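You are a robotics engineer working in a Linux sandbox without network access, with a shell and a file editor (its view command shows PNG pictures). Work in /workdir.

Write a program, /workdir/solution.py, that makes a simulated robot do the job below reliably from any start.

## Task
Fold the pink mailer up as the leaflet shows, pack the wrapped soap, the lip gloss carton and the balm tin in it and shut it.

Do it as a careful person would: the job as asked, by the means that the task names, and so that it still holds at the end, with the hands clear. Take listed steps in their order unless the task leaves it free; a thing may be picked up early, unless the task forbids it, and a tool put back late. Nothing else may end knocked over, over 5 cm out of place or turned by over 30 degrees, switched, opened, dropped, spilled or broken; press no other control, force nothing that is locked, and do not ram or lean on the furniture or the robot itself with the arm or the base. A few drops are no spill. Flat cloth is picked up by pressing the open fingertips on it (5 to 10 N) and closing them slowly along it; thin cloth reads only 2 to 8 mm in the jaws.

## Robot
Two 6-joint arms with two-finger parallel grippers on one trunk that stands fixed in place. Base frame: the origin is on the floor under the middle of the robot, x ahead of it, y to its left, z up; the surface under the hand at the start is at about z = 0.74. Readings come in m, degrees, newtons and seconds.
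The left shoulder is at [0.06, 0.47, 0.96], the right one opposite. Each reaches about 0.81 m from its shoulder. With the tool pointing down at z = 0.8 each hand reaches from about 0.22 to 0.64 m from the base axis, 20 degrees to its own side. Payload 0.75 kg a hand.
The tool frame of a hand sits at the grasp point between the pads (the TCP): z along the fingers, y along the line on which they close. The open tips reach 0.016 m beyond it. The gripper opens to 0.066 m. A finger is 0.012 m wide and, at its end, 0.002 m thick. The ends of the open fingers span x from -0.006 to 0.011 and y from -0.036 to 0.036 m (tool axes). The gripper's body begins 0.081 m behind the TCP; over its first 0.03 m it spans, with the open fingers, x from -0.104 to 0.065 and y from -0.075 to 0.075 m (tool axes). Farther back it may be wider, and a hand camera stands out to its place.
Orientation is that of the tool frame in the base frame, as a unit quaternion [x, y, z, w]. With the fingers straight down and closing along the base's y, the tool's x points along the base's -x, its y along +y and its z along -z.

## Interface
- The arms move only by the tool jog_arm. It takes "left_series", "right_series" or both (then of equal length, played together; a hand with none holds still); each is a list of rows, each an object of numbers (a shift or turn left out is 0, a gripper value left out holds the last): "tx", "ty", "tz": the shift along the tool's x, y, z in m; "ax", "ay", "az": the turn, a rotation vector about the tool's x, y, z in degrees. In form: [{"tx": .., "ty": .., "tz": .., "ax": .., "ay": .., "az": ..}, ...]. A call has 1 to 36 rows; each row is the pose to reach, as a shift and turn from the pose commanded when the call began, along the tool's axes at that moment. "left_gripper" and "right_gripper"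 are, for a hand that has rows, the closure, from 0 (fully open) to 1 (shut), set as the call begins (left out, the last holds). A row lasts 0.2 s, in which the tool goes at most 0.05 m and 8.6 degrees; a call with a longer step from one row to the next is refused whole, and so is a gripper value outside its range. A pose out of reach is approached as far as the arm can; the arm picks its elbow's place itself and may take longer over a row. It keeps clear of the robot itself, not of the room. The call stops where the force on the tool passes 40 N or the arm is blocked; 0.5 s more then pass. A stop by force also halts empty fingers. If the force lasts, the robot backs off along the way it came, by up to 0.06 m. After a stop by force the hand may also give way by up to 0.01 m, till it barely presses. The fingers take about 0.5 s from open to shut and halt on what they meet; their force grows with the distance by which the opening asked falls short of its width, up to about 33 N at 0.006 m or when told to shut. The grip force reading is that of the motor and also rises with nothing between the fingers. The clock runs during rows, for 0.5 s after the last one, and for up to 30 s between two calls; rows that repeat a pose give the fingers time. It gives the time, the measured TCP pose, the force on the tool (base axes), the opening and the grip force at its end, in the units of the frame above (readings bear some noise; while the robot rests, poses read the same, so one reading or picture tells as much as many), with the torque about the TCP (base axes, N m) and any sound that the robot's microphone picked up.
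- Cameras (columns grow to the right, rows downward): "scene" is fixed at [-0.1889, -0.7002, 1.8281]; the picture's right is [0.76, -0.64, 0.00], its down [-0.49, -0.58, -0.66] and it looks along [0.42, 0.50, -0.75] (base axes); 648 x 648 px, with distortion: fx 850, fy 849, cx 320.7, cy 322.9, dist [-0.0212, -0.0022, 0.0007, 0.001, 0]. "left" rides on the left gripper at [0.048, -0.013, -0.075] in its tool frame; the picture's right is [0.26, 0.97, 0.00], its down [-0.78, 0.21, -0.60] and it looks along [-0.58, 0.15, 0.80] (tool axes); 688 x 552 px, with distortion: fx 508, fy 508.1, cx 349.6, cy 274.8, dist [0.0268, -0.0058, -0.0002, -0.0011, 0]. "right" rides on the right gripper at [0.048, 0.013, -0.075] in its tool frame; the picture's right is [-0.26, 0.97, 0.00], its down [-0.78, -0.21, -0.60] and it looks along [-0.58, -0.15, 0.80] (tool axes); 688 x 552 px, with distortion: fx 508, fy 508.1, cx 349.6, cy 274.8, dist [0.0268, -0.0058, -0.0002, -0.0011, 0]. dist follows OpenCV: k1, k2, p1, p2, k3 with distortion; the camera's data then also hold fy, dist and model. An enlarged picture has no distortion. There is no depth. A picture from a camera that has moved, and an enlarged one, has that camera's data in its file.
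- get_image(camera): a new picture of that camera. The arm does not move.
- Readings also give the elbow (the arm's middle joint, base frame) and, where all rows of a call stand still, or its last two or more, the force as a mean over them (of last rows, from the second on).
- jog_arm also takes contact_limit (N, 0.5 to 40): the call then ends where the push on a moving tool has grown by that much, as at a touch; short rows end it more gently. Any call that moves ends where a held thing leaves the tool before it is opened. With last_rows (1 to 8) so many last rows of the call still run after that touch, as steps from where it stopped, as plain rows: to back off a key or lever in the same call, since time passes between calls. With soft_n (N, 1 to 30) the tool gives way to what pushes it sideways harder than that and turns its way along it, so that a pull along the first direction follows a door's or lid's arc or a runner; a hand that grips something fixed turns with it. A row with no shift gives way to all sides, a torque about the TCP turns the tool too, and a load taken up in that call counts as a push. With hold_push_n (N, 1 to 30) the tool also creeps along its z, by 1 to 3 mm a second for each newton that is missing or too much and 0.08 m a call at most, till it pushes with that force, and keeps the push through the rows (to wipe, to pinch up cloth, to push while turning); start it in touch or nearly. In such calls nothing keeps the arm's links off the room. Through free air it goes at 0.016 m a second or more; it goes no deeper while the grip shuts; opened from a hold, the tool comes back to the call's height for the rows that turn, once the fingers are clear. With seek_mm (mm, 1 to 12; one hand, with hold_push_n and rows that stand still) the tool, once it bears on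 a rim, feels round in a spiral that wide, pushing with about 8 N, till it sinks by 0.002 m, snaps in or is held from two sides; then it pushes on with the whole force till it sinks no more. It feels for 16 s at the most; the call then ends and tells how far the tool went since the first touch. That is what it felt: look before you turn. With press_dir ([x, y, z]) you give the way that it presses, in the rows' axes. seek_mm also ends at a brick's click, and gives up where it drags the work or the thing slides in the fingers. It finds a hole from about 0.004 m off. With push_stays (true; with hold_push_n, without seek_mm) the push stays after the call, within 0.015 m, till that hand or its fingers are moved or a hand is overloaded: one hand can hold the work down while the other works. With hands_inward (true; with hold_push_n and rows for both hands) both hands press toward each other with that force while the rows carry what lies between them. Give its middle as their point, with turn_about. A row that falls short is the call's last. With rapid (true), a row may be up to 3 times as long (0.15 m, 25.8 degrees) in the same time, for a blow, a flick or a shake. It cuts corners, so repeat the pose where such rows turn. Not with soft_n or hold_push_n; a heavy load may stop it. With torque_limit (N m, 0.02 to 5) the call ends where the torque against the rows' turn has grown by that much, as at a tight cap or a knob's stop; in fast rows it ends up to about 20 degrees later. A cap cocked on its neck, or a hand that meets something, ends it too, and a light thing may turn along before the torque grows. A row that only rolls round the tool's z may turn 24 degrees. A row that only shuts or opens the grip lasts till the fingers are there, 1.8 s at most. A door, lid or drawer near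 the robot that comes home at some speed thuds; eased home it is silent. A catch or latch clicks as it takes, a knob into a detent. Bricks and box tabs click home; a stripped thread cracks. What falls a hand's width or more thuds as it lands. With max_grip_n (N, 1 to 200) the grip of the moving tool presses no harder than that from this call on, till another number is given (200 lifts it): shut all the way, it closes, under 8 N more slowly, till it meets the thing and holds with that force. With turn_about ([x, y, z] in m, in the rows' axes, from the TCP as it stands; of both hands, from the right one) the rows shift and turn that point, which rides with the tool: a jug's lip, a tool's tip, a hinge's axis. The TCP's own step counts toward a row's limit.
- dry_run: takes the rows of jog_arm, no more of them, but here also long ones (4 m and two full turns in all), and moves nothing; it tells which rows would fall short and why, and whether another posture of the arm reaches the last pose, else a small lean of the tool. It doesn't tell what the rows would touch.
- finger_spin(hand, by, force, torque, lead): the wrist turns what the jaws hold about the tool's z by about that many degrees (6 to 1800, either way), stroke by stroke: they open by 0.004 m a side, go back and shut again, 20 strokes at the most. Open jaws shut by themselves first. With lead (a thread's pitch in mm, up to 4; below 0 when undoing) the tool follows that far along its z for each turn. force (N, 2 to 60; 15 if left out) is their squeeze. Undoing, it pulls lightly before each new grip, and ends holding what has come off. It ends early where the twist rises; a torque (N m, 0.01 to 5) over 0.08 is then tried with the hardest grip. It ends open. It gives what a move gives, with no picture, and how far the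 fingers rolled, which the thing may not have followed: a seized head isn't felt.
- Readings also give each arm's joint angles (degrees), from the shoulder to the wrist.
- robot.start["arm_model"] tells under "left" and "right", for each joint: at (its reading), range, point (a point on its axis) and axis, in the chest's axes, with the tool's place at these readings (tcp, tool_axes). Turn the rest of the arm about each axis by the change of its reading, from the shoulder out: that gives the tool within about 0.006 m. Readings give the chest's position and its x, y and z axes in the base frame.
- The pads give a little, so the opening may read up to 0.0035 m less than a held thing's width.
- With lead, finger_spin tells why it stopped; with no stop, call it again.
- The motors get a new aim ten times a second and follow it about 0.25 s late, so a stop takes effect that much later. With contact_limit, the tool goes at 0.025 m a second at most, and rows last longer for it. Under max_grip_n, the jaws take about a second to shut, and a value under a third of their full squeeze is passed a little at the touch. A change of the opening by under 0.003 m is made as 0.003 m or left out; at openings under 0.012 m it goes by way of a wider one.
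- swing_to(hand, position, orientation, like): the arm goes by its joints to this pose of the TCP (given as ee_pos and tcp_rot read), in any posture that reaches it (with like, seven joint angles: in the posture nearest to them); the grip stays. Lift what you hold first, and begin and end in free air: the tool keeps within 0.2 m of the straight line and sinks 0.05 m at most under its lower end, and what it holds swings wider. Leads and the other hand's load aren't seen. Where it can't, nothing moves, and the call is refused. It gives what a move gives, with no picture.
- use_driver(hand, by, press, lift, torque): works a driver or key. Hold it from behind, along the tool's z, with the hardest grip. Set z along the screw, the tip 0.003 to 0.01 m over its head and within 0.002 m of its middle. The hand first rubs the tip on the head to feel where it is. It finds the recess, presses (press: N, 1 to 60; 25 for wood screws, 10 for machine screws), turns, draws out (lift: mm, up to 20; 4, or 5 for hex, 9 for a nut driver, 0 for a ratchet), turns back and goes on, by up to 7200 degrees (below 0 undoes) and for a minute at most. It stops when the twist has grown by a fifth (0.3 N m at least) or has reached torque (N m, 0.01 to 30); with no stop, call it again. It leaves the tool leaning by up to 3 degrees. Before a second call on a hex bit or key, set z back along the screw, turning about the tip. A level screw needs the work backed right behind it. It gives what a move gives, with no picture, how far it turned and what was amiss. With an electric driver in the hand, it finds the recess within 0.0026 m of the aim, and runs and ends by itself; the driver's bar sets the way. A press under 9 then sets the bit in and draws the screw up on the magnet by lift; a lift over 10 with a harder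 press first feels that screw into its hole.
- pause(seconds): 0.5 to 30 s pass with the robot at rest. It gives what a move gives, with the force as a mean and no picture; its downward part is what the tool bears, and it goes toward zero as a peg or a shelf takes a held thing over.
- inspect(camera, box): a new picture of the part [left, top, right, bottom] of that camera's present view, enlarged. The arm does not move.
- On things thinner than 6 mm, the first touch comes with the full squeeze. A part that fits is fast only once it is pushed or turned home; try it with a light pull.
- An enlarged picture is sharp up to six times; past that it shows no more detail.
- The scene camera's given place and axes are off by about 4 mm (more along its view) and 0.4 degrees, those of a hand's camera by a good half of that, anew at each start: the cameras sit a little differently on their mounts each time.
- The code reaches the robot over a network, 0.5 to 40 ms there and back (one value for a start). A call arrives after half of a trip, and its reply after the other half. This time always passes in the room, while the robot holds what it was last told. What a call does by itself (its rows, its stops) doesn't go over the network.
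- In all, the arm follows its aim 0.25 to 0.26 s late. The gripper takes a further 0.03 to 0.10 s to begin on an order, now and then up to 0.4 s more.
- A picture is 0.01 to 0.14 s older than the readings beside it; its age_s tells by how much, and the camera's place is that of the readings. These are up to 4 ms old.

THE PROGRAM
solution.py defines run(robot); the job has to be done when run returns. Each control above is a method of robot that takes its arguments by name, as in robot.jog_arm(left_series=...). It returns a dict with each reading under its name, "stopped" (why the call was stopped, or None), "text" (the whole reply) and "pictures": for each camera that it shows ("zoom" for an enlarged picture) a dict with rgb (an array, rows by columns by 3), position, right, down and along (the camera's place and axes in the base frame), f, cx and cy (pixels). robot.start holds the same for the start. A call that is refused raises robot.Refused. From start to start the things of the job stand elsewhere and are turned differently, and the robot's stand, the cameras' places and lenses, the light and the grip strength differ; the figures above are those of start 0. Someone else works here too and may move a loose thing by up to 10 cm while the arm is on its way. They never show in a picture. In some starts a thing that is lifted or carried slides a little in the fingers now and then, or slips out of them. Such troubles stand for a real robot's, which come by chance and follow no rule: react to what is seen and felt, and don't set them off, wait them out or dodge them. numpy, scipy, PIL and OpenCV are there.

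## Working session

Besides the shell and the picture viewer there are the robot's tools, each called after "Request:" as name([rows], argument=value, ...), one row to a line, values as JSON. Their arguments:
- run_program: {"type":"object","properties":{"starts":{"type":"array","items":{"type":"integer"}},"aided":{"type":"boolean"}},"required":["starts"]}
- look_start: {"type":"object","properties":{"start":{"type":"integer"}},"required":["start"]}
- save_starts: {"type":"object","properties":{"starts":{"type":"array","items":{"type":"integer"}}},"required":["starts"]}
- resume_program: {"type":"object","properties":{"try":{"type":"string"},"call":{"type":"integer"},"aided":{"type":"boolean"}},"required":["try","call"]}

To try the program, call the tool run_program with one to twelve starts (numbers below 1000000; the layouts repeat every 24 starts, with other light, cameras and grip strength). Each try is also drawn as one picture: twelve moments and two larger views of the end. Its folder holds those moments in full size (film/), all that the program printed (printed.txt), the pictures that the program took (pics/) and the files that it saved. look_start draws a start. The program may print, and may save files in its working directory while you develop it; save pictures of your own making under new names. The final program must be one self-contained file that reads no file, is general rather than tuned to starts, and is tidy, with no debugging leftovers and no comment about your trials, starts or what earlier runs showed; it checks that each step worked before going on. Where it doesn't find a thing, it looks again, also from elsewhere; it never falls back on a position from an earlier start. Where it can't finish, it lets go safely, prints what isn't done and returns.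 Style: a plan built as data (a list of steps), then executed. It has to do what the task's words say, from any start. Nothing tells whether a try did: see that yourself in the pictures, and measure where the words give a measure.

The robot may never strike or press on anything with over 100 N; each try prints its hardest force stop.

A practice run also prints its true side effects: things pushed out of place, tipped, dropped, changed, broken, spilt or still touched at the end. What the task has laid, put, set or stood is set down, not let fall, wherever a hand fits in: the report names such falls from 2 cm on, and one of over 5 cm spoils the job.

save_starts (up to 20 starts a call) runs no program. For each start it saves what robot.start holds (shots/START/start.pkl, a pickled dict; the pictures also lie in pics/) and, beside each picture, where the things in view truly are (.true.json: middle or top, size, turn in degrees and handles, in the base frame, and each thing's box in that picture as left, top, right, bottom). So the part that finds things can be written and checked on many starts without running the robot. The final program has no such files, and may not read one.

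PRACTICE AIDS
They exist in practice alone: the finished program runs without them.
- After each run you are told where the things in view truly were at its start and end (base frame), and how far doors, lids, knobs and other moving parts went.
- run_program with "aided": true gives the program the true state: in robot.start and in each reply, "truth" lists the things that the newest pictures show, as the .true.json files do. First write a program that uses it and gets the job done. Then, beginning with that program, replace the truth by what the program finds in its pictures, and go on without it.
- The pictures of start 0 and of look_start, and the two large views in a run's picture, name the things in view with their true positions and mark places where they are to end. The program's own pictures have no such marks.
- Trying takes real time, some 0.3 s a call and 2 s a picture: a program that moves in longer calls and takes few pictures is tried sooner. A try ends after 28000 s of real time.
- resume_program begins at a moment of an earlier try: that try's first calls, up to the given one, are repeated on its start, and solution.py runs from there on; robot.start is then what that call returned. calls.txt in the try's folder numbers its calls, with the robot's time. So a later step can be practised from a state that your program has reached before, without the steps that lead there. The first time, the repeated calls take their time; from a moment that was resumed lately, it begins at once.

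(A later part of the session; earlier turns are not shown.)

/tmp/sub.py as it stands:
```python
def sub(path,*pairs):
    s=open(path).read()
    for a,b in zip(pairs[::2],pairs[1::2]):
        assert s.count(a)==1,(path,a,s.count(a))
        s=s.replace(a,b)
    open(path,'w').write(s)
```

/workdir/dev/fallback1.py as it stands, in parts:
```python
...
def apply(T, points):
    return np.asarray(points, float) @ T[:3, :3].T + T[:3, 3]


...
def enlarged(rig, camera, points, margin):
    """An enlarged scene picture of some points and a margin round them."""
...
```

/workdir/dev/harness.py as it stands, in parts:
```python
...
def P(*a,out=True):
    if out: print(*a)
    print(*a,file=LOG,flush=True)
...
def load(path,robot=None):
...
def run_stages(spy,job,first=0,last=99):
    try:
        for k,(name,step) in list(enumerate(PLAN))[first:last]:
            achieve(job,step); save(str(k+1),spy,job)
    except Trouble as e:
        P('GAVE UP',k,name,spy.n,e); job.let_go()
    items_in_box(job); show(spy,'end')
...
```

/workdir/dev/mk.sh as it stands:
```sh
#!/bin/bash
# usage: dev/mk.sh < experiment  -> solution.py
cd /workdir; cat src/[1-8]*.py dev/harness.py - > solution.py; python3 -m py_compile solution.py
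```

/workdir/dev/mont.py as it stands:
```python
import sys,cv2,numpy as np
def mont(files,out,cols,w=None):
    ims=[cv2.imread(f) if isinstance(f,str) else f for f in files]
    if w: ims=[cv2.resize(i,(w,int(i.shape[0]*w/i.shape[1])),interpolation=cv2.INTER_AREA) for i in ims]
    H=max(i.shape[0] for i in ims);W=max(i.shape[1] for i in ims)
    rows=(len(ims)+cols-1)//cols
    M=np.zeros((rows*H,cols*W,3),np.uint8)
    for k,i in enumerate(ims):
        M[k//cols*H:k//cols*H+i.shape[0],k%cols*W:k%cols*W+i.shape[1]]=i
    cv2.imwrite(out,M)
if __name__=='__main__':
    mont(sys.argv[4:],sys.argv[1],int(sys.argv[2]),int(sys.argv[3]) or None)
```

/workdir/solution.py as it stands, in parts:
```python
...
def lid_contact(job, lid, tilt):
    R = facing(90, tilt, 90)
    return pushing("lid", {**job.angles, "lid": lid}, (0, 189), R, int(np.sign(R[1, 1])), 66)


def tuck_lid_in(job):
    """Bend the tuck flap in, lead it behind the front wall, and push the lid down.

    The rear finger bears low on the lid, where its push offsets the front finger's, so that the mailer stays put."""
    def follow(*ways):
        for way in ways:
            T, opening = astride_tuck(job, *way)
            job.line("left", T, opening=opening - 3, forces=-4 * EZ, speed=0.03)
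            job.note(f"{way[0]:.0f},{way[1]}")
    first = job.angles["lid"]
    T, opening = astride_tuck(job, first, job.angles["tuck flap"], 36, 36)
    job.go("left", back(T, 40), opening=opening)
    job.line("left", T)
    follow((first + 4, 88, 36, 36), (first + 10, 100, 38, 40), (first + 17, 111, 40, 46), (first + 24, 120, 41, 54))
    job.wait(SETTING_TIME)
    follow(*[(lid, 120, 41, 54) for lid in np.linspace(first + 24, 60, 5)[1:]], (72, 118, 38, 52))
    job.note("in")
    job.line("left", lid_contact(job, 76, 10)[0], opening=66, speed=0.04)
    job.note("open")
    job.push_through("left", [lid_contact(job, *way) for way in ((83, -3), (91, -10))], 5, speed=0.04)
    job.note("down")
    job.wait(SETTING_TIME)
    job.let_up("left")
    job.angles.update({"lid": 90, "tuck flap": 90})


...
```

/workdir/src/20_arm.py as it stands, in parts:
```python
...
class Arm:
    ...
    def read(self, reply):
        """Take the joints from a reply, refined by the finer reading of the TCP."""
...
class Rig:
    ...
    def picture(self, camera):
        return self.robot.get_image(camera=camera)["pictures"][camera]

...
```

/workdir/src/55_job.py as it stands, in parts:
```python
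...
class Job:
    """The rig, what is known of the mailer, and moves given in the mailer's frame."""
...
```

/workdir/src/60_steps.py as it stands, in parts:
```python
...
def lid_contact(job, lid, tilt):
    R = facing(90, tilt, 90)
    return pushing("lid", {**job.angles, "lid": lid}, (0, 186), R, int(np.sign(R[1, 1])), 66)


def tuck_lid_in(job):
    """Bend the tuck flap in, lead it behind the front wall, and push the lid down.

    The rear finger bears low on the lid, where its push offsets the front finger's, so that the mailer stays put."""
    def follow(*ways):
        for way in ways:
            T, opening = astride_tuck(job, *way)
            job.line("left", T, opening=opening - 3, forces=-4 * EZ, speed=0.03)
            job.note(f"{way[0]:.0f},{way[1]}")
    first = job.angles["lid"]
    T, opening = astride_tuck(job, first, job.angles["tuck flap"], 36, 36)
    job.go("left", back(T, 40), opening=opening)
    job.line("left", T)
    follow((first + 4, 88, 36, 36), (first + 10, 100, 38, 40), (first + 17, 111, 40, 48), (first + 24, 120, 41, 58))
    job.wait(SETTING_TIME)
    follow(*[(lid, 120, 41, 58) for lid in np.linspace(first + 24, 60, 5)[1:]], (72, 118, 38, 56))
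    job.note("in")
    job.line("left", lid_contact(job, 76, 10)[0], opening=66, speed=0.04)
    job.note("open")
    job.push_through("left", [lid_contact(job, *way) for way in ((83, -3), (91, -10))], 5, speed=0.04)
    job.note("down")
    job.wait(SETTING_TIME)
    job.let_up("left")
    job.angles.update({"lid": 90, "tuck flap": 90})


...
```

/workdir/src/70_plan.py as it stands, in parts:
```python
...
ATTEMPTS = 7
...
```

Request:
resume_program(try="086_start23", call=452, aided=true)

```text
start 23: the program ran to its end; ended at 1290 s after 67 calls; force stops 0; side effects: none; picture: runs/099_start23/film.png
truly, at the start (base frame, m): pink mailer middle [0.301, 0.061, 0.741], turned -92.0 degrees; wrapped soap middle [0.335, -0.257, 0.755], turned 99.0 degrees; pink mailer inside top [0.305, 0.061, 0.743], turned -92.0 degrees; lip gloss carton middle [0.419, -0.244, 0.755], turned 99.0 degrees; balm tin middle [0.498, -0.231, 0.754], turned 99.0 degrees; pink mailer front wall middle [0.211, 0.063, 0.741], turned to 0.0 degrees (shut 90.0, open 0.0); project board middle [0.419, -0.244, 0.743], turned 99.0 degrees; pink mailer back wall middle [0.392, 0.058, 0.741], turned to -0.0 degrees (shut 90.0, open 0.0); pink mailer left outer wall middle [0.305, 0.186, 0.741], turned to -0.0 degrees (shut 90.0, open 0.0); pink mailer right inner wall middle [0.296, -0.133, 0.741], turned to 0.0 degrees (shut 90.0, open 0.0); pink mailer left front ear middle [0.216, 0.179, 0.741], turned to -0.0 degrees (shut 90.0, open 0.0); pink mailer right outer wall middle [0.298, -0.064, 0.741], turned to -0.0 degrees (shut 90.0, open 0.0); pink mailer right front ear middle [0.209, -0.053, 0.741], turned to -0.0 degrees (shut 90.0, open 0.0); pink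 mailer left back ear middle [0.394, 0.174, 0.741], turned to 0.0 degrees (shut 90.0, open 0.0); pink mailer left wall top middle [0.306, 0.22, 0.741], turned to 0.0 degrees (shut 90.0, open 0.0); pink mailer right wall top middle [0.297, -0.099, 0.741], turned to 0.0 degrees (shut 90.0, open 0.0)
truly, at the end (base frame, m): pink mailer middle [0.379, 0.119, 0.741], turned -31.0 degrees; pillow mist middle [0.336, -0.72, 0.786], turned -90.0 degrees; earplugs middle [0.326, -0.8, 0.752], turned -78.0 degrees; pink mailer left wall top middle [0.302, 0.165, 0.805], turned to 80.3 degrees (shut 90.0, open 0.0); pink mailer left outer wall middle [0.299, 0.167, 0.773], turned to 89.6 degrees (shut 90.0, open 0.0); pink mailer left lid wing middle [0.309, 0.162, 0.779], turned to 91.1 degrees (shut 90.0, open 0.0); pink mailer left inner wall middle [0.305, 0.164, 0.775], turned to 98.9 degrees (shut 90.0, open 0.0); project board middle [0.419, -0.243, 0.743], turned 99.0 degrees; pink mailer back wall middle [0.409, 0.169, 0.773], turned to 91.2 degrees (shut 90.0, open 0.0); tray middle [0.506, -0.75, 0.757], turned -90.0 degrees; pink mailer left front ear middle [0.285, 0.137, 0.772], turned to 89.5 degrees (shut 90.0, open 0.0); pink mailer lid middle [0.379, 0.119, 0.802], turned to 91.1 degrees (shut 90.0, open 0.0)
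truly, parts that move: pink mailer front wall turns from 90 (shut) to 0 (open) degrees: 0 at the start, 0 to 139 on the way, 89.2 at the end; pink mailer back wall turns from 90 (shut) to 0 (open) degrees: -0 at the start, -0 to 145.6 on the way, 91.2 at the end; pink mailer left outer wall turns from 90 (shut) to 0 (open) degrees: -0 at the start, -0 to 90.4 on the way, 89.6 at the end; pink mailer right inner wall turns from 90 (shut) to 0 (open) degrees: 0 at the start, 0 to 110.4 on the way, 99 at the end; pink mailer left front ear turns from 90 (shut) to 0 (open) degrees: -0 at the start, -6.3 to 154.4 on the way, 89.5 at the end; pink mailer right outer wall turns from 90 (shut) to 0 (open) degrees: -0 at the start, -0.1 to 90.4 on the way, 89.6 at the end; pink mailer right front ear turns from 90 (shut) to 0 (open) degrees: -0 at the start, -6.3 to 141.4 on the way, 89.5 at the end; pink mailer left back ear turns from 90 (shut) to 0 (open) degrees: 0 at the start, -22.6 to 145.2 on the way, 89.5 at the end
#456 LOOK 0.83 HAND 7s at(357,108,-28) err(-1,1,0.8) rock 0/0 l=56/54 liw=90/99 lwto=90/80 tuf=52/54
#460 braced l:m[-1  2  2] op66 r:m[-1  2 -0] op0 box(-2,2,1,z0,t0) bw=90 fw=91 l=54 llwi=91 rbe=90 rfe=90 riw=99 rlwi=98 row=90 rwto=80 tuf=54
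#462 under l:m[-7 -6 -2] op0 r:m[ 7  2 -1] op0 box(8,4,1,z1,t0) lfe=90 lwto=80 tuf=64
#463 back l:m[ 0 -2  1] op0 r:m[ 6  2 -0] op0 box(11,7,-1,z0,t0) l=-25 tuf=38
#473 LOOK 0.87 HAND 3s at(370,108,-31) err(-1,0,0.3) rock 0/0 l=-5/-4 liw=90/99 lwto=90/80 tuf=48/48
#473 reopen_lid done l:m[-1  2 -3] op66 r:m[-2 -3 -1] op0 box(-1,1,0,z0,t0) l=-4 lbe=90 liw=99 low=90 tuf=48
#479 creased l:m[ 0 -2  3] op2 r:m[-3 -3 -1] op0 box(-2,0,0,z2,t1) l=-15 tuf=116
#485 LOOK 0.85 1s at(371,114,-31) err(0,-1,0.2) rock 0/0 liw=90/99 lwto=90/80 tuf=68/67
#485 crease_tuck done l:m[-1  2 -3] op30 r:m[-3 -3 -0] op0 box(-0,-1,0,z0,t0) l=1 tuf=67
#489 5,88 l:m[-0 -1  2] op51 r:m[-3 -3 -0] op0 box(-0,-1,0,z0,t0) l=9 tuf=83
#490 11,100 l:m[-1 -2  4] op51 r:m[-3 -3 -0] op0 box(-0,-1,0,z0,t0) l=16 tuf=92
#491 18,111 l:m[-2 -3  2] op49 r:m[-3 -3 -0] op0 box(-0,-1,0,z0,t0) l=25 tuf=109
#492 25,120 l:m[-1 -4  1] op49 r:m[-3 -3 -0] op0 box(-0,5,0,z0,t0) l=33 tuf=113
#494 34,120 l:m[-0 -2  0] op49 r:m[-3 -3  0] op0 box(1,8,0,z0,t0) l=42
#495 43,120 l:m[-1 -3  1] op49 r:m[-3 -3  0] op0 box(1,8,0,z0,t0) l=49 tuf=108
#496 51,120 l:m[-1 -3  0] op49 r:m[-3 -3  0] op0 box(1,9,0,z0,t0) l=57 tuf=106
#497 60,120 l:m[-1 -3  0] op49 r:m[-3 -3  0] op0 box(1,11,0,z0,t0) l=65 tuf=104
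#498 72,118 l:m[-1 -1  0] op48 r:m[-3 -3  0] op0 box(1,12,0,z0,t0) l=74 tuf=101
#498 in l:m[-1 -1  0] op48 r:m[-3 -3  0] op0 box(1,12,0,z0,t0) 
#499 open l:m[0 1 2] op66 r:m[-3 -3  0] op0 box(2,9,0,z0,t0) 
#500 down l:m[ 0 -0  4] op65 r:m[-3 -3  0] op0 box(3,8,0,z0,t0) l=87 tuf=92
#507 LOOK 0.85 HAND 12s at(378,118,-31) err(-1,1,0.5) rock 0/0 l=86/87 liw=90/99 lwto=90/80
#507 tuck_lid_in done l:m[-1  1 -2] op65 r:m[-3 -3  1] op0 box(-1,1,0,z0,t0) 
#518 LOOK 0.84 HAND 12s at(378,118,-31) err(-1,1,0.6) rock 0/0 l=91/91 liw=90/99 lwto=90/80
#518 press_lid done l:m[-3  2 -1] op65 r:m[-3 -3  1] op0 box(-1,1,1,z0,t0) l=91
soap [-55.  -6.  12.] 91 0
carton [-9. -1. 12.] 90 0
tin [44. -0. 11.] -155 0
#519 end ([0.379, 0.119, 0.741], -31.0, 0) bw=91 l=91 lfe=90 liw=99 llwi=91 low=90 lwto=80
```

```bash
cd /workdir; cat > /tmp/ed.py <<'E'
exec(open('/tmp/sub.py').read())
sub('src/60_steps.py','(first + 17, 111, 40, 46), (first + 24, 120, 41, 54))','(first + 17, 111, 40, 48), (first + 24, 120, 41, 58))',
'(lid, 120, 41, 54)','(lid, 120, 41, 58)','(72, 118, 38, 52)','(72, 118, 38, 56)','(0, 189), R','(0, 186), R')
E
python3 /tmp/ed.py; awk '/^CK 4/{f=1} f' runs/086_start2/log.txt | cut -c1-200 | sed 's/ rock 0\/0//' | head -24
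echo; for d in runs/095_start12[0-5]; do echo $d; awk '/^CK 5/{f=1} /^CK 7/{f=0} f' $d/log.txt | grep -E " (100|comb) " | cut -c1-170; done
```

```text
CK 4 164
#173 pushed l:m[-1  1  2] op2 r:m[-1 -1 -0] op0 box(1,-5,1,z0,t0) l=7 llwi=-27
#181 LOOK 0.98 1s at(403,215,-94) err(0,-0,0.1) llwi=-3/-4
#181 straighten_lid done l:m[-1  0 -1] op40 r:m[ 2  1 -0] op0 box(-0,-0,0,z1,t0) l=1 llwi=-4
CK 5 181
#190 90 l:m[-2 -1 -3] op2 r:m[-0 -1  2] op0 box(-3,-3,1,z1,t0) bw=80 fw=92 rfe=89 riw=7 row=81 rwto=8
#197 100 l:m[-4 -2 -5] op2 r:m[ 1 -1 -1] op66 box(-7,-4,0,z0,t0) bw=76 rbe=98 riw=47 row=90 rwto=58
STOP 200 stopped in row 3 (right hand): the held thing left the tool; the commanded pose is now the
#206 comb l:m[-2 -2 -5] op2 r:m[-9 -1 12] op20 box(-4,-4,-1,z0,t0) rbe=89 riw=110 rwto=39
#208 -9 l:m[-2 -2 -6] op2 r:m[-5 -1 11] op15 box(-4,-4,-1,z0,t0) bw=80 riw=115 rwto=51
#210 4 l:m[-1 -2 -5] op2 r:m[-4 -3  3] op10 box(-4,-4,-1,z0,t0) riw=121 rwto=57
#212 -9 l:m[-1 -2 -6] op2 r:m[-2 -3  2] op9 box(-3,-4,-1,z0,t0) riw=119 rwto=61
#214 4 l:m[-1 -2 -6] op2 r:m[-4 -3  1] op9 box(-3,-4,-1,z0,t0) 
#216 -9 l:m[-1 -2 -6] op2 r:m[-2 -3 -0] op9 box(-3,-4,-1,z0,t0) 
#218 4 l:m[-0 -2 -6] op2 r:m[-2 -4 -1] op9 box(-2,-5,-1,z0,t0) 
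#220 -9 l:m[-0 -2 -6] op2 r:m[-1 -3 -2] op10 box(-2,-4,-1,z0,t0) 
#222 4 l:m[ 0 -2 -6] op2 r:m[-2 -4 -3] op9 box(-1,-5,-1,z0,t0) 
#228 comb l:m[ 0 -2 -6] op2 r:m[-2 -3  2] op9 box(-2,-4,-1,z1,t0) riw=122 rwto=57
#230 -9 l:m[-0 -2 -6] op2 r:m[-1 -2  3] op9 box(-2,-4,-1,z0,t0) riw=119 rwto=61
#232 4 l:m[ 0 -2 -6] op2 r:m[-2 -2 -0] op9 box(-2,-4,-1,z0,t0) 
#234 -9 l:m[ 1 -2 -6] op2 r:m[-0 -2 -2] op10 box(-1,-4,-1,z0,t0) 
#236 4 l:m[ 1 -2 -6] op2 r:m[-1 -3 -3] op9 box(-1,-4,-1,z0,t0) 
#238 -9 l:m[ 1 -2 -6] op2 r:m[-0 -2 -3] op10 box(-1,-4,-1,z1,t0) 
#240 4 l:m[ 1 -2 -6] op2 r:m[-1 -3 -5] op9 box(-1,-5,-1,z0,t0) 

runs/095_start120
#226 100 l:m[-3  3 -1] op2 r:m[ 2 -2 -3] op66 box(-2,2,1,z0,t0) riw=39 row=90 rwto=66
#241 comb l:m[-1  3 -0] op2 r:m[-3  2  7] op14 box(-1,3,1,z1,t0) bw=85 riw=82 rwto=84
#275 100 l:m[-3 -2 -3] op66 r:m[-0 -1  0] op2 box(3,-1,-0,z0,t0) liw=11 low=90 lwto=90
#287 comb l:m[ 5 -1  2] op18 r:m[-1 -1  1] op2 box(1,-1,1,z1,t0) liw=64 lwto=97
runs/095_start121
#248 100 l:m[-2  1 -3] op2 r:m[ 1 -3 -4] op66 box(-1,2,0,z0,t0) rbe=90 riw=36 row=90 rwto=69
#260 comb l:m[-1  2 -3] op2 r:m[-2  2  7] op14 box(-1,3,1,z1,t0) bw=84 riw=80 rwto=85
#295 100 l:m[-2 -2 -2] op66 r:m[ 0 -1  2] op2 box(2,-1,-0,z0,t0) liw=11 low=90 lwto=88
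#307 comb l:m[ 6 -2  1] op18 r:m[ 0 -1  2] op2 box(1,-1,1,z1,t1) liw=64 lwto=97
runs/095_start122
#194 100 l:m[-2  4  0] op2 r:m[ 3 -3 -4] op66 box(-3,4,0,z0,t0) rbe=90 riw=48 row=89 rwto=62
#203 comb l:m[-2  4 -0] op2 r:m[-3  1  5] op11 box(-3,5,1,z1,t0) riw=104 rwto=70
#225 comb l:m[-0  4 -0] op2 r:m[-1  1 -1] op9 box(-2,5,1,z1,t0) riw=109 rwto=71
#260 100 l:m[-2 -2 -2] op66 r:m[ 1 -0  1] op2 box(4,-1,0,z0,t0) liw=11 low=90 lwto=90
#272 comb l:m[ 6 -3  1] op18 r:m[0 0 1] op2 box(2,-2,1,z1,t0) liw=64 lwto=97
runs/095_start123
#197 100 l:m[-3  2 -1] op2 r:m[ 3 -3 -6] op66 box(-3,1,1,z1,t0) riw=43 row=89 rwto=67
#203 comb l:m[-2  2 -1] op2 r:m[-3  0  5] op12 box(-3,1,1,z1,t0) bw=83 riw=97 rwto=75
#230 100 l:m[-3 -2 -4] op66 r:m[0 0 1] op2 box(0,-1,-1,z0,t0) liw=11 low=90 lwto=92
#242 comb l:m[ 4 -1  1] op18 r:m[-0  0  0] op2 box(0,-1,0,z1,t0) liw=64 lwto=97
runs/095_start124
#196 100 l:m[-3  3 -2] op2 r:m[ 4 -2 -6] op66 box(-2,2,1,z0,t0) riw=45 row=90 rwto=65
#211 comb l:m[-1  3 -2] op2 r:m[-2  2  7] op14 box(-1,4,1,z1,t0) bw=85 riw=80 rwto=86
#246 100 l:m[-3 -2 -3] op66 r:m[0 0 0] op2 box(0,-1,-0,z0,t0) liw=12 low=90 lwto=90
#258 comb l:m[ 3 -1  1] op18 r:m[1 1 0] op2 box(-1,-1,1,z1,t0) liw=65 lwto=97
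runs/095_start125
#226 100 l:m[-3  2 -1] op2 r:m[ 4 -3 -5] op66 box(-2,1,0,z0,t0) riw=43 row=90 rwto=67
#241 comb l:m[-1  2 -1] op2 r:m[-3  1  5] op15 box(-0,2,0,z1,t0) bw=85 riw=80 rwto=86
#278 100 l:m[-4 -2 -2] op66 r:m[-0 -0  1] op2 box(3,-1,0,z0,t0) liw=11 low=88 lwto=92
#284 comb l:m[ 6 -2  1] op18 r:m[-0 -1  1] op2 box(2,-2,0,z1,t0) liw=65 lwto=97
```

```bash
cd /workdir; cat > /tmp/e5.py <<'E'
_n=Job.note
def pnote(job,tag):
    if str(tag) in('90','100','comb','s'):
        c=apply(job.box,np.array([(u,v,z) for u in(.03,.13) for v in(-.07,.08) for z in(0,.11)]))
        p=enlarged(job.rig,job.camera,c,0.01); cv2.imwrite(f'z_{job.rig.robot.n:03d}_{tag}.png',p['rgb'][:,:,::-1])
        p=job.rig.picture('right'); cv2.imwrite(f'r_{job.rig.robot.n:03d}_{tag}.png',p['rgb'][:,:,::-1])
    _n(job,tag)
    if tag=='comb': raise SystemExit
Job.note=pnote
def run(robot):
    s=open('/tmp/which').read().split()
    spy,job=load(s[0],robot)
    global ATTEMPTS; ATTEMPTS=1
    try: run_stages(spy,job,int(s[1]),int(s[2]))
    except SystemExit: pass
E
echo "086_start2/ck_5.pkl 5 6" > /tmp/which; dev/mk.sh < /tmp/e5.py; for d in runs/095_start1{20,21,22,23,24,25,26,27,28,29,30,31}; do awk '/^CK 4/{f=1} /^CK 6/{f=0} f' $d/log.txt | grep -E " (straighten_lid done|90|100) " | grep -oE "^#[0-9]+ [a-z0-9]+|bw=[0-9]+|box\([^)]*\)" | tr '\n' ' '; echo; done
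```

```text
#210 straighten box(0,-1,0,z1,t0) bw=84 #219 90 box(-1,-2,1,z1,t0) bw=82 #226 100 box(-2,2,1,z0,t0) 
#232 straighten box(-0,0,-0,z1,t0) bw=84 #241 90 box(-3,-1,1,z1,t0) #248 100 box(-1,2,0,z0,t0) 
#178 straighten box(0,-0,-1,z1,t0) bw=82 #187 90 box(-3,-0,0,z1,t0) #194 100 box(-3,4,0,z0,t0) 
#181 straighten box(-1,-1,-1,z0,t0) bw=83 #190 90 box(1,-4,-1,z1,t0) #197 100 box(-3,1,1,z1,t0) 
#180 straighten box(-0,0,-0,z1,t0) #189 90 box(-1,-2,1,z1,t0) bw=82 #196 100 box(-2,2,1,z0,t0) 
#210 straighten box(1,-0,0,z1,t0) bw=84 #219 90 box(0,-2,0,z1,t0) #226 100 box(-2,1,0,z0,t0) 
#208 straighten box(-0,0,0,z1,t0) bw=82 #217 90 box(-2,-2,0,z1,t0) #224 100 box(-4,2,0,z0,t0) 
#215 straighten box(0,-0,0,z1,t0) bw=82 #224 90 box(-1,-0,0,z1,t0) bw=80 #231 100 box(-2,3,0,z0,t0) 
#182 straighten box(0,-0,-0,z1,t0) bw=84 #191 90 box(-1,1,1,z1,t0) #198 100 box(-2,3,0,z0,t0) 
#209 straighten box(1,-0,0,z1,t0) bw=84 #218 90 box(-0,-1,0,z1,t0) #225 100 box(-4,2,1,z0,t0) 
#182 straighten box(0,-0,-0,z1,t0) #191 90 box(-3,-2,-0,z1,t0) bw=80 #198 100 box(-4,4,1,z0,t0) 
#229 straighten box(2,0,0,z1,t0) bw=83 #238 90 box(-0,-2,1,z1,t0) #245 100 box(-1,3,1,z0,t0) 
```

Request:
resume_program(try="086_start2", call=181, aided=true)

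```text
start 2: the program ran to its end; ended at 538 s after 28 calls; force stops 0; side effects: gift front is still touched; gift right side is still touched; gift right inner is still touched; picture: runs/100_start2/film.png
truly, at the start (base frame, m): pink mailer middle [0.41, 0.28, 0.741], turned -64.0 degrees; wrapped soap middle [0.594, -0.215, 0.755], turned -133.0 degrees; pink mailer inside top [0.414, 0.282, 0.743], turned -64.0 degrees; lip gloss carton middle [0.531, -0.157, 0.755], turned -133.0 degrees; balm tin middle [0.472, -0.103, 0.754], turned -133.0 degrees; pink mailer front wall middle [0.329, 0.241, 0.741], turned to 0.0 degrees (shut 90.0, open 0.0); pink mailer right front ear middle [0.38, 0.137, 0.741], turned to -0.0 degrees (shut 90.0, open 0.0); pink mailer right outer wall middle [0.464, 0.168, 0.741], turned to -0.0 degrees (shut 90.0, open 0.0); pink mailer right wall top middle [0.48, 0.136, 0.741], turned to 0.0 degrees (shut 90.0, open 0.0); pink mailer left front ear middle [0.279, 0.346, 0.741], turned to -0.0 degrees (shut 90.0, open 0.0); pink mailer right inner wall middle [0.494, 0.105, 0.741], turned to 0.0 degrees (shut 90.0, open 0.0); pink mailer left outer wall middle [0.356, 0.393, 0.741], turned to -0.0 degrees (shut 90.0, open 0.0); pink mailer right back ear middle [0.541, 0.214, 0.741], turned to 0.0 degrees (shut 90.0, open 0.0); pink mailer back wall middle [0.492, 0.32, 0.741], turned to -0.0 degrees (shut 90.0, open 0.0); pink mailer left wall top middle [0.34, 0.424, 0.741], turned to 0.0 degrees (shut 90.0, open 0.0); project board middle [0.531, -0.157, 0.743], turned -133.0 degrees
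truly, at the end (base frame, m): pink mailer middle [0.39, 0.11, 0.741], turned -89.0 degrees; wrapped soap middle [0.594, -0.215, 0.755], turned -133.0 degrees; pink mailer inside top [0.394, 0.11, 0.743], turned -89.0 degrees; lip gloss carton middle [0.531, -0.157, 0.755], turned -133.0 degrees; balm tin middle [0.472, -0.103, 0.754], turned -133.0 degrees; pink mailer right wall top middle [0.392, 0.018, 0.808], turned to 32.5 degrees (shut 90.0, open 0.0); pink mailer right inner wall middle [0.391, 0.039, 0.786], turned to 109.3 degrees (shut 90.0, open 0.0); pink mailer right outer wall middle [0.392, 0.016, 0.773], turned to 89.2 degrees (shut 90.0, open 0.0); pink mailer right front ear middle [0.36, 0.019, 0.771], turned to 89.5 degrees (shut 90.0, open 0.0); pink mailer front wall middle [0.331, 0.109, 0.773], turned to 91.1 degrees (shut 90.0, open 0.0); pink mailer left front ear middle [0.356, 0.199, 0.771], turned to 91.1 degrees (shut 90.0, open 0.0); pink mailer right back ear middle [0.433, 0.021, 0.777], turned to 89.3 degrees (shut 90.0, open 0.0); pink mailer left outer wall middle [0.387, 0.235, 0.742], turned to 0.0 degrees (shut 90.0, open 0.0); pink mailer left back ear middle [0.429, 0.203, 0.777], turned to 86.4 degrees (shut 90.0, open 0.0); pink mailer right lid wing middle [0.482, 0.007, 0.859], turned to 1.2 degrees (shut 90.0, open 0.0); pink mailer back wall middle [0.457, 0.112, 0.772], turned to 75.3 degrees (shut 90.0, open 0.0)
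truly, parts that move: pink mailer front wall turns from 90 (shut) to 0 (open) degrees: 0 at the start, 0 to 138.2 on the way, 91.1 at the end; pink mailer right front ear turns from 90 (shut) to 0 (open) degrees: -0 at the start, -5 to 147.1 on the way, 89.5 at the end; pink mailer right outer wall turns from 90 (shut) to 0 (open) degrees: -0 at the start, -0 to 90.4 on the way, 89.2 at the end; pink mailer right wall top turns from 90 (shut) to 0 (open) degrees: 0 at the start, 0 to 51 on the way, 32.5 at the end; pink mailer left front ear turns from 90 (shut) to 0 (open) degrees: -0 at the start, -5 to 153.6 on the way, 91.1 at the end; pink mailer right inner wall turns from 90 (shut) to 0 (open) degrees: 0 at the start, 0 to 110 on the way, 109.3 at the end; pink mailer left outer wall turns from 90 (shut) to 0 (open) degrees: -0 at the start, -0 to 2.6 on the way, 0 at the end; pink mailer right back ear turns from 90 (shut) to 0 (open) degrees: 0 at the start, -10.5 to 147.7 on the way, 89.3 at the end
#192 90 l:m[-2 -1 -3] op2 r:m[-0 -1  2] op0 box(-3,-3,0,z1,t0) bw=80 fw=92 lbe=86 lfe=91 rbe=88 rfe=89 riw=7 row=82 rwto=7
#201 100 l:m[-4 -0 -5] op2 r:m[ 2 -3 -3] op66 box(-6,-2,0,z0,t0) bw=74 rbe=97 riw=59 row=90 rwto=51
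#209 comb l:m[-2 -2 -5] op2 r:m[-9 -4 12] op24 box(-3,-3,-1,z0,t0) rbe=89 riw=109 rwto=32
```

```bash
cd /workdir; ls runs/100_start2/*.png; python3 dev/mont.py /tmp/m.png 3 520 runs/100_start2/z_*.png runs/100_start2/r_*.png
```

```text
runs/100_start2/film.png
runs/100_start2/r_192_90.png
runs/100_start2/r_201_100.png
runs/100_start2/r_209_comb.png
runs/100_start2/z_191_90.png
runs/100_start2/z_200_100.png
runs/100_start2/z_208_comb.png
```

View /tmp/m.png

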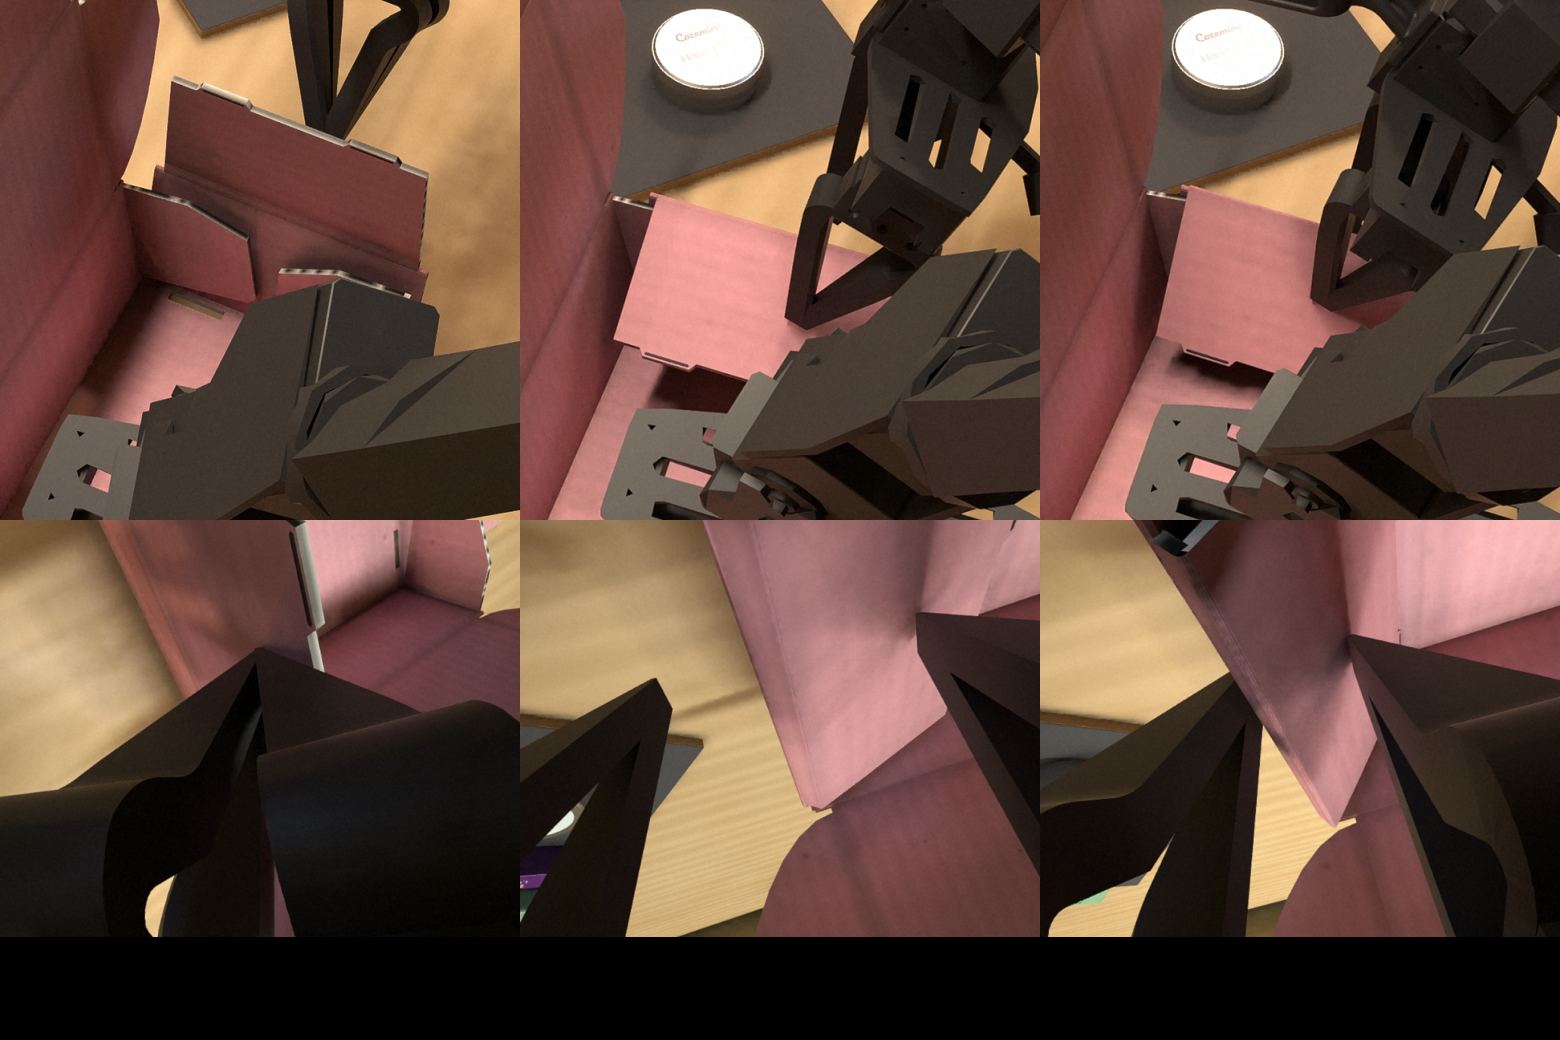

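```bash
cd /workdir; cat > /tmp/e6.py <<'E'
_m=Job.move
def pmove(job,ways,forces=None,**o):
    n=max(map(len,ways.values()))
    for k in range(n):
        f=None if forces is None else {h:np.broadcast_to(r,(len(ways[h]),3))[min(k,len(ways[h])-1)] for h,r in forces.items()}
        _m(job,{h:[w[min(k,len(w)-1)]] for h,w in ways.items()},f,**o); _n(job,'+'.join(h[0] for h in ways))
Job.move=pmove
_n=Job.note
def pnote(job,tag):
    _n(job,tag)
    if tag==100: raise SystemExit
Job.note=pnote
def run(robot):
    s=open('/tmp/which').read().split()
    spy,job=load(s[0],robot)
    global ATTEMPTS; ATTEMPTS=1
    P(job.angles['back wall'],job.angles['lid'])
    try: run_stages(spy,job,int(s[1]),int(s[2]))
    except SystemExit: pass
E
dev/mk.sh < /tmp/e6.py; awk '/^CK 1 /{f=1} /^CK 5/{f=0} f' runs/086_start2/log.txt | grep -oE "^#[0-9]+ [a-z0-9_]+|bw=[0-9/]+" | tr '\n' ' '
```

```text
#93 140 bw=139 #99 raise_back_wall #110 turn_mailer bw=79 #118 143 bw=72 #124 143 #131 fold_ears #141 turn_mailer #150 143 #156 143 #164 fold_ears #173 pushed #181 straighten_lid 
```

Request:
resume_program(try="086_start2", call=181, aided=true)

```text
start 2: the program ran to its end; ended at 542 s after 34 calls; force stops 0; side effects: gift front is still touched; gift right inner is still touched; picture: runs/101_start2/film.png
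truly, at the start (base frame, m): pink mailer middle [0.41, 0.28, 0.741], turned -64.0 degrees; wrapped soap middle [0.594, -0.215, 0.755], turned -133.0 degrees; pink mailer inside top [0.414, 0.282, 0.743], turned -64.0 degrees; lip gloss carton middle [0.531, -0.157, 0.755], turned -133.0 degrees; balm tin middle [0.472, -0.103, 0.754], turned -133.0 degrees; pink mailer front wall middle [0.329, 0.241, 0.741], turned to 0.0 degrees (shut 90.0, open 0.0); pink mailer right front ear middle [0.38, 0.137, 0.741], turned to -0.0 degrees (shut 90.0, open 0.0); pink mailer right outer wall middle [0.464, 0.168, 0.741], turned to -0.0 degrees (shut 90.0, open 0.0); pink mailer right wall top middle [0.48, 0.136, 0.741], turned to 0.0 degrees (shut 90.0, open 0.0); pink mailer left front ear middle [0.279, 0.346, 0.741], turned to -0.0 degrees (shut 90.0, open 0.0); pink mailer right inner wall middle [0.494, 0.105, 0.741], turned to 0.0 degrees (shut 90.0, open 0.0); pink mailer left outer wall middle [0.356, 0.393, 0.741], turned to -0.0 degrees (shut 90.0, open 0.0); pink mailer right back ear middle [0.541, 0.214, 0.741], turned to 0.0 degrees (shut 90.0, open 0.0); pink mailer back wall middle [0.492, 0.32, 0.741], turned to -0.0 degrees (shut 90.0, open 0.0); pink mailer left wall top middle [0.34, 0.424, 0.741], turned to 0.0 degrees (shut 90.0, open 0.0); project board middle [0.531, -0.157, 0.743], turned -133.0 degrees
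truly, at the end (base frame, m): pink mailer middle [0.393, 0.113, 0.741], turned -88.0 degrees; wrapped soap middle [0.594, -0.215, 0.755], turned -133.0 degrees; pink mailer inside top [0.397, 0.113, 0.743], turned -88.0 degrees; lip gloss carton middle [0.531, -0.157, 0.755], turned -133.0 degrees; balm tin middle [0.472, -0.103, 0.754], turned -133.0 degrees; pink mailer right wall top middle [0.396, 0.023, 0.807], turned to 52.7 degrees (shut 90.0, open 0.0); pink mailer right inner wall middle [0.395, 0.055, 0.797], turned to 58.4 degrees (shut 90.0, open 0.0); pink mailer right outer wall middle [0.396, 0.02, 0.773], turned to 90.4 degrees (shut 90.0, open 0.0); pink mailer right front ear middle [0.364, 0.022, 0.771], turned to 90.1 degrees (shut 90.0, open 0.0); pink mailer front wall middle [0.334, 0.111, 0.773], turned to 91.4 degrees (shut 90.0, open 0.0); pink mailer left front ear middle [0.357, 0.201, 0.771], turned to 91.1 degrees (shut 90.0, open 0.0); pink mailer right back ear middle [0.437, 0.028, 0.777], turned to 96.7 degrees (shut 90.0, open 0.0); pink mailer left outer wall middle [0.388, 0.238, 0.742], turned to 0.0 degrees (shut 90.0, open 0.0); pink mailer left back ear middle [0.431, 0.206, 0.778], turned to 86.5 degrees (shut 90.0, open 0.0); pink mailer right lid wing middle [0.487, 0.011, 0.858], turned to 1.2 degrees (shut 90.0, open 0.0); pink mailer back wall middle [0.46, 0.115, 0.772], turned to 74.7 degrees (shut 90.0, open 0.0)
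truly, parts that move: pink mailer front wall turns from 90 (shut) to 0 (open) degrees: 0 at the start, 0 to 91.6 on the way, 91.4 at the end; pink mailer right front ear turns from 90 (shut) to 0 (open) degrees: -0 at the start, -0 to 90.1 on the way, 90.1 at the end; pink mailer right outer wall turns from 90 (shut) to 0 (open) degrees: -0 at the start, -0 to 90.4 on the way, 90.4 at the end; pink mailer right wall top turns from 90 (shut) to 0 (open) degrees: 0 at the start, 0 to 61.8 on the way, 52.7 at the end; pink mailer left front ear turns from 90 (shut) to 0 (open) degrees: -0 at the start, -0 to 91.3 on the way, 91.1 at the end; pink mailer right inner wall turns from 90 (shut) to 0 (open) degrees: 0 at the start, 0 to 58.4 on the way, 58.4 at the end; pink mailer left outer wall turns from 90 (shut) to 0 (open) degrees: -0 at the start, -0 to 2.6 on the way, 0 at the end; pink mailer right back ear turns from 90 (shut) to 0 (open) degrees: 0 at the start, 0 to 99.2 on the way, 96.7 at the end
80.24067572765311 1.592483010819412
#184 l l:m[ 1  1 -2] op40 r:m[ 3 -1 -1] op0 box(-0,-0,0,z1,t0) bw=81 fw=73 lbe=87 lfe=91 llwi=-4 rbe=88 rfe=87
#187 l l:m[ 1  0 -1] op2 r:m[-1 -1 -1] op0 box(1,-2,-1,z13,t6) fw=69 low=2
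#188 l l:m[-0 -0 -1] op2 r:m[-1 -0 -1] op0 box(-2,-3,-1,z28,t9) 
#189 r l:m[-1 -0 -1] op2 r:m[1 1 0] op0 box(-2,-3,-1,z28,t9) 
#190 l+r l:m[-2  0  1] op2 r:m[ 0  1 -1] op0 box(-3,-3,0,z9,t5) riw=4 row=9 rwto=5
#191 l+r l:m[-3 -2 -3] op2 r:m[ 1  1 -1] op0 box(-5,-4,0,z0,t0) fw=74 riw=6 row=13 rwto=7
#192 l+r l:m[-2 -2 -3] op2 r:m[ 2  2 -0] op0 box(-3,-3,1,z1,t0) fw=91
#193 r l:m[-2 -2 -3] op2 r:m[1 2 2] op0 box(-3,-3,1,z1,t0) row=16
#194 r l:m[-2 -2 -3] op2 r:m[0 1 3] op0 box(-3,-3,0,z1,t0) row=24
#195 r l:m[-2 -2 -3] op2 r:m[-0  1  2] op0 box(-3,-3,0,z1,t0) row=31
#196 r l:m[-2 -2 -3] op2 r:m[ 1 -0  3] op0 box(-3,-3,0,z1,t0) row=40
#197 r l:m[-2 -2 -3] op2 r:m[-1  0  2] op0 box(-3,-3,0,z0,t0) row=51
#198 r l:m[-2 -2 -3] op2 r:m[-0 -0  2] op0 box(-3,-3,0,z1,t0) row=61
#199 r l:m[-2 -2 -3] op2 r:m[-1  0  2] op0 box(-3,-3,0,z1,t0) row=72
#200 r l:m[-2 -2 -3] op2 r:m[-1  0  2] op0 box(-3,-3,0,z1,t0) row=82
#200 90 l:m[-2 -2 -3] op2 r:m[-1  0  2] op0 box(-3,-3,0,z1,t0) 
#201 l l:m[-2 -2 -3] op2 r:m[-2  0  2] op0 box(-3,-3,0,z0,t0) 
#202 l+r l:m[-5 -1 -3] op2 r:m[-5 -1  2] op0 box(20,-4,2,z1,t0) bw=78
#203 l+r l:m[-5 -1 -3] op2 r:m[-2 -2  3] op0 box(46,-5,3,z1,t0) 
#204 l+r l:m[-5  1 -4] op2 r:m[-3 -1  3] op0 box(72,-5,5,z1,t0) 
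#205 l+r l:m[-5  0 -4] op2 r:m[-3 -0  3] op0 box(99,-7,6,z0,t0) 
#206 l l:m[-5  1 -4] op2 r:m[-3  0  3] op0 box(-6,-1,0,z1,t0) 
#207 r l:m[-5  1 -4] op2 r:m[-2  1  4] op22 box(-6,-0,0,z1,t0) row=86
#208 r l:m[-5  1 -4] op2 r:m[-2  1  5] op44 box(-6,-0,0,z1,t0) row=88
#209 r l:m[-5  1 -4] op2 r:m[-1  0  2] op66 box(-6,-0,0,z1,t0) 
#210 r l:m[-5  1 -4] op2 r:m[-1 -3 -2] op66 box(-6,-0,0,z1,t0) riw=11 rwto=13
#211 r l:m[-5  1 -4] op2 r:m[-0 -2 -0] op66 box(-6,-0,0,z0,t0) riw=14 rwto=24
#212 r l:m[-5  1 -4] op2 r:m[ 0 -2 -1] op66 box(-6,-0,0,z0,t0) rbe=94 rwto=41
#213 r l:m[-5  1 -4] op2 r:m[-0 -2 -1] op66 box(-6,-0,0,z0,t0) rbe=98 rwto=59
#214 r l:m[-5  1 -4] op2 r:m[ 1 -2 -3] op66 box(-6,-0,0,z0,t0) riw=32 rwto=62
#215 r l:m[-5  1 -4] op2 r:m[ 2 -1 -4] op66 box(-6,-0,0,z0,t0) rbe=97 riw=58 rwto=53
#215 100 l:m[-5  1 -4] op2 r:m[ 2 -1 -4] op66 box(-6,-0,0,z0,t0)
```

```bash
cd /workdir; cat > dev/track.py <<'E'
import sys,re,glob
keys=sys.argv[2].split(','); lo,hi=int(sys.argv[3]),int(sys.argv[4]); pat=sys.argv[5] if len(sys.argv)>5 else 'done'
for f in sorted(glob.glob(f'/workdir/runs/{sys.argv[1]}/log.txt')):
    cur={k:0 for k in keys}; ck=0; out=[]
    for l in open(f):
        if l.startswith('CK'): ck=int(l.split()[1]); continue
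        if 'LOOK' in l or not l.startswith('#'): continue
        for k in keys:
            m=re.search(rf' {k}=(-?\d+)',l)
            if m: cur[k]=int(m.group(1))
        tag=l.split(' l:m')[0].split(' ',1)[1]
        if lo<=ck<hi and re.search(pat,tag): out.append(tag[:5].strip()+':'+'/'.join(str(cur[k]) for k in keys))
    print(f.split('/')[-2][-8:],*out)
E
python3 dev/track.py '095_*' bw 1 6 'done|140|143|pushed|^90|^100'; python3 dev/track.py '086_*' bw 1 6 'done|140|143|pushed|^90|^100' | cut -c1-150
```

```text
start120 140:141 raise:84 turn_:84 143:75 143:75 fold_:75 turn_:75 143:75 143:75 fold_:75 pushe:75 strai:84 90:82 100:82 roll_:88
start121 140:141 raise:84 turn_:84 143:75 143:75 fold_:75 turn_:75 143:72 143:72 fold_:72 pushe:72 strai:84 90:84 100:84 roll_:88
start122 140:140 raise:81 turn_:81 143:73 143:73 fold_:73 turn_:73 143:73 143:73 fold_:73 pushe:73 strai:82 90:82 100:82 roll_:88
start123 140:140 raise:82 turn_:79 143:72 143:72 fold_:72 turn_:72 143:72 143:72 fold_:72 pushe:72 strai:83 90:83 100:83 roll_:88
start124 140:141 raise:141 turn_:81 143:74 143:74 fold_:74 turn_:74 143:74 143:74 fold_:74 pushe:74 strai:74 90:82 100:82 roll_:87
start125 140:141 raise:84 turn_:84 143:74 143:74 fold_:74 turn_:74 143:74 143:74 fold_:74 pushe:74 strai:84 90:84 100:84 roll_:88
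start126 140:139 raise:81 turn_:79 143:72 143:72 fold_:72 turn_:72 143:72 143:72 fold_:72 pushe:72 strai:82 90:82 100:82 roll_:88
start127 140:139 raise:81 turn_:81 143:73 143:73 fold_:73 turn_:73 143:73 143:73 fold_:73 pushe:73 strai:82 90:80 100:80 roll_:88
start128 140:142 raise:84 turn_:84 143:74 143:74 fold_:74 turn_:74 143:74 143:74 fold_:74 pushe:74 strai:84 90:84 100:84 roll_:88
start129 140:141 raise:84 turn_:81 143:73 143:73 fold_:73 turn_:73 143:73 143:73 fold_:73 pushe:73 strai:84 90:84 100:84 roll_:88
start130 140:139 raise:81 turn_:81 143:72 143:72 fold_:72 turn_:72 143:72 143:72 fold_:72 pushe:72 strai:72 90:80 100:80 roll_:84
start131 140:140 raise:83 turn_:83 143:74 143:74 fold_:74 turn_:74 143:71 143:71 fold_:71 pushe:71 strai:83 90:83 100:83 roll_:88
_start11 140:141 raise:84 turn_:84 143:75 143:75 fold_:75 turn_:75 143:75 143:75 fold_:75 pushe:75 strai:83 90:83 100:83 roll_:88
_start12 140:140 raise:82 turn_:82 143:73 143:73 fold_:73 turn_:73 143:73 143:73 fold_:73 pushe:73 strai:82 90:82 100:82 roll_:88
_start19 140:140 raise:82 turn_:82 143:72 143:72 fold_:72 turn_:72 143:72 143:72 fold_:72 pushe:72 strai:83 90:83 100:83 roll_:88
6_start2 140:139 raise:139 turn_:79 143:72 143:72 fold_:72 turn_:72 143:72 143:72 fold_:72 pushe:72 strai:72 90:80 100:76 roll_:80 90:92 100:92 roll_:
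_start20 140:141 raise:83 turn_:83 143:74 143:74 fold_:74 turn_:74 143:74 143:74 fold_:74 pushe:74 strai:74 90:82 100:82 roll_:88
_start21 140:142 raise:84 turn_:84 143:76 143:76 fold_:76 turn_:76 143:76 143:76 fold_:76 pushe:76 strai:84 90:84 100:84 roll_:88
_start22 140:140 raise:82 turn_:82 143:73 143:73 fold_:73 turn_:73 143:73 143:73 fold_:73 pushe:73 strai:82 90:82 100:82 roll_:88
_start23 140:142 raise:84 turn_:83 143:75 143:75 fold_:75 turn_:75 143:75 143:75 fold_:75 pushe:75 strai:84 90:84 100:84 roll_:86
6_start6 140:141 raise:83 turn_:83 143:74 143:74 fold_:74 turn_:74 143:74 143:74 fold_:74 pushe:74 strai:74 90:82 100:82 roll_:86
6_start7 140:141 raise:141 turn_:82 143:74 143:74 fold_:74 turn_:74 143:74 143:74 fold_:74 pushe:74 strai:74 90:82 100:82 roll_:86
6_start8 140:142 raise:84 turn_:84 143:75 143:75 fold_:75 turn_:75 143:75 143:75 fold_:75 pushe:75 strai:84 90:84 100:84 roll_:87
6_start9 140:140 raise:82 turn_:82 143:73 143:73 fold_:73 turn_:73 143:71 143:71 fold_:71 pushe:71 strai:83 90:81 100:81 roll_:86
```

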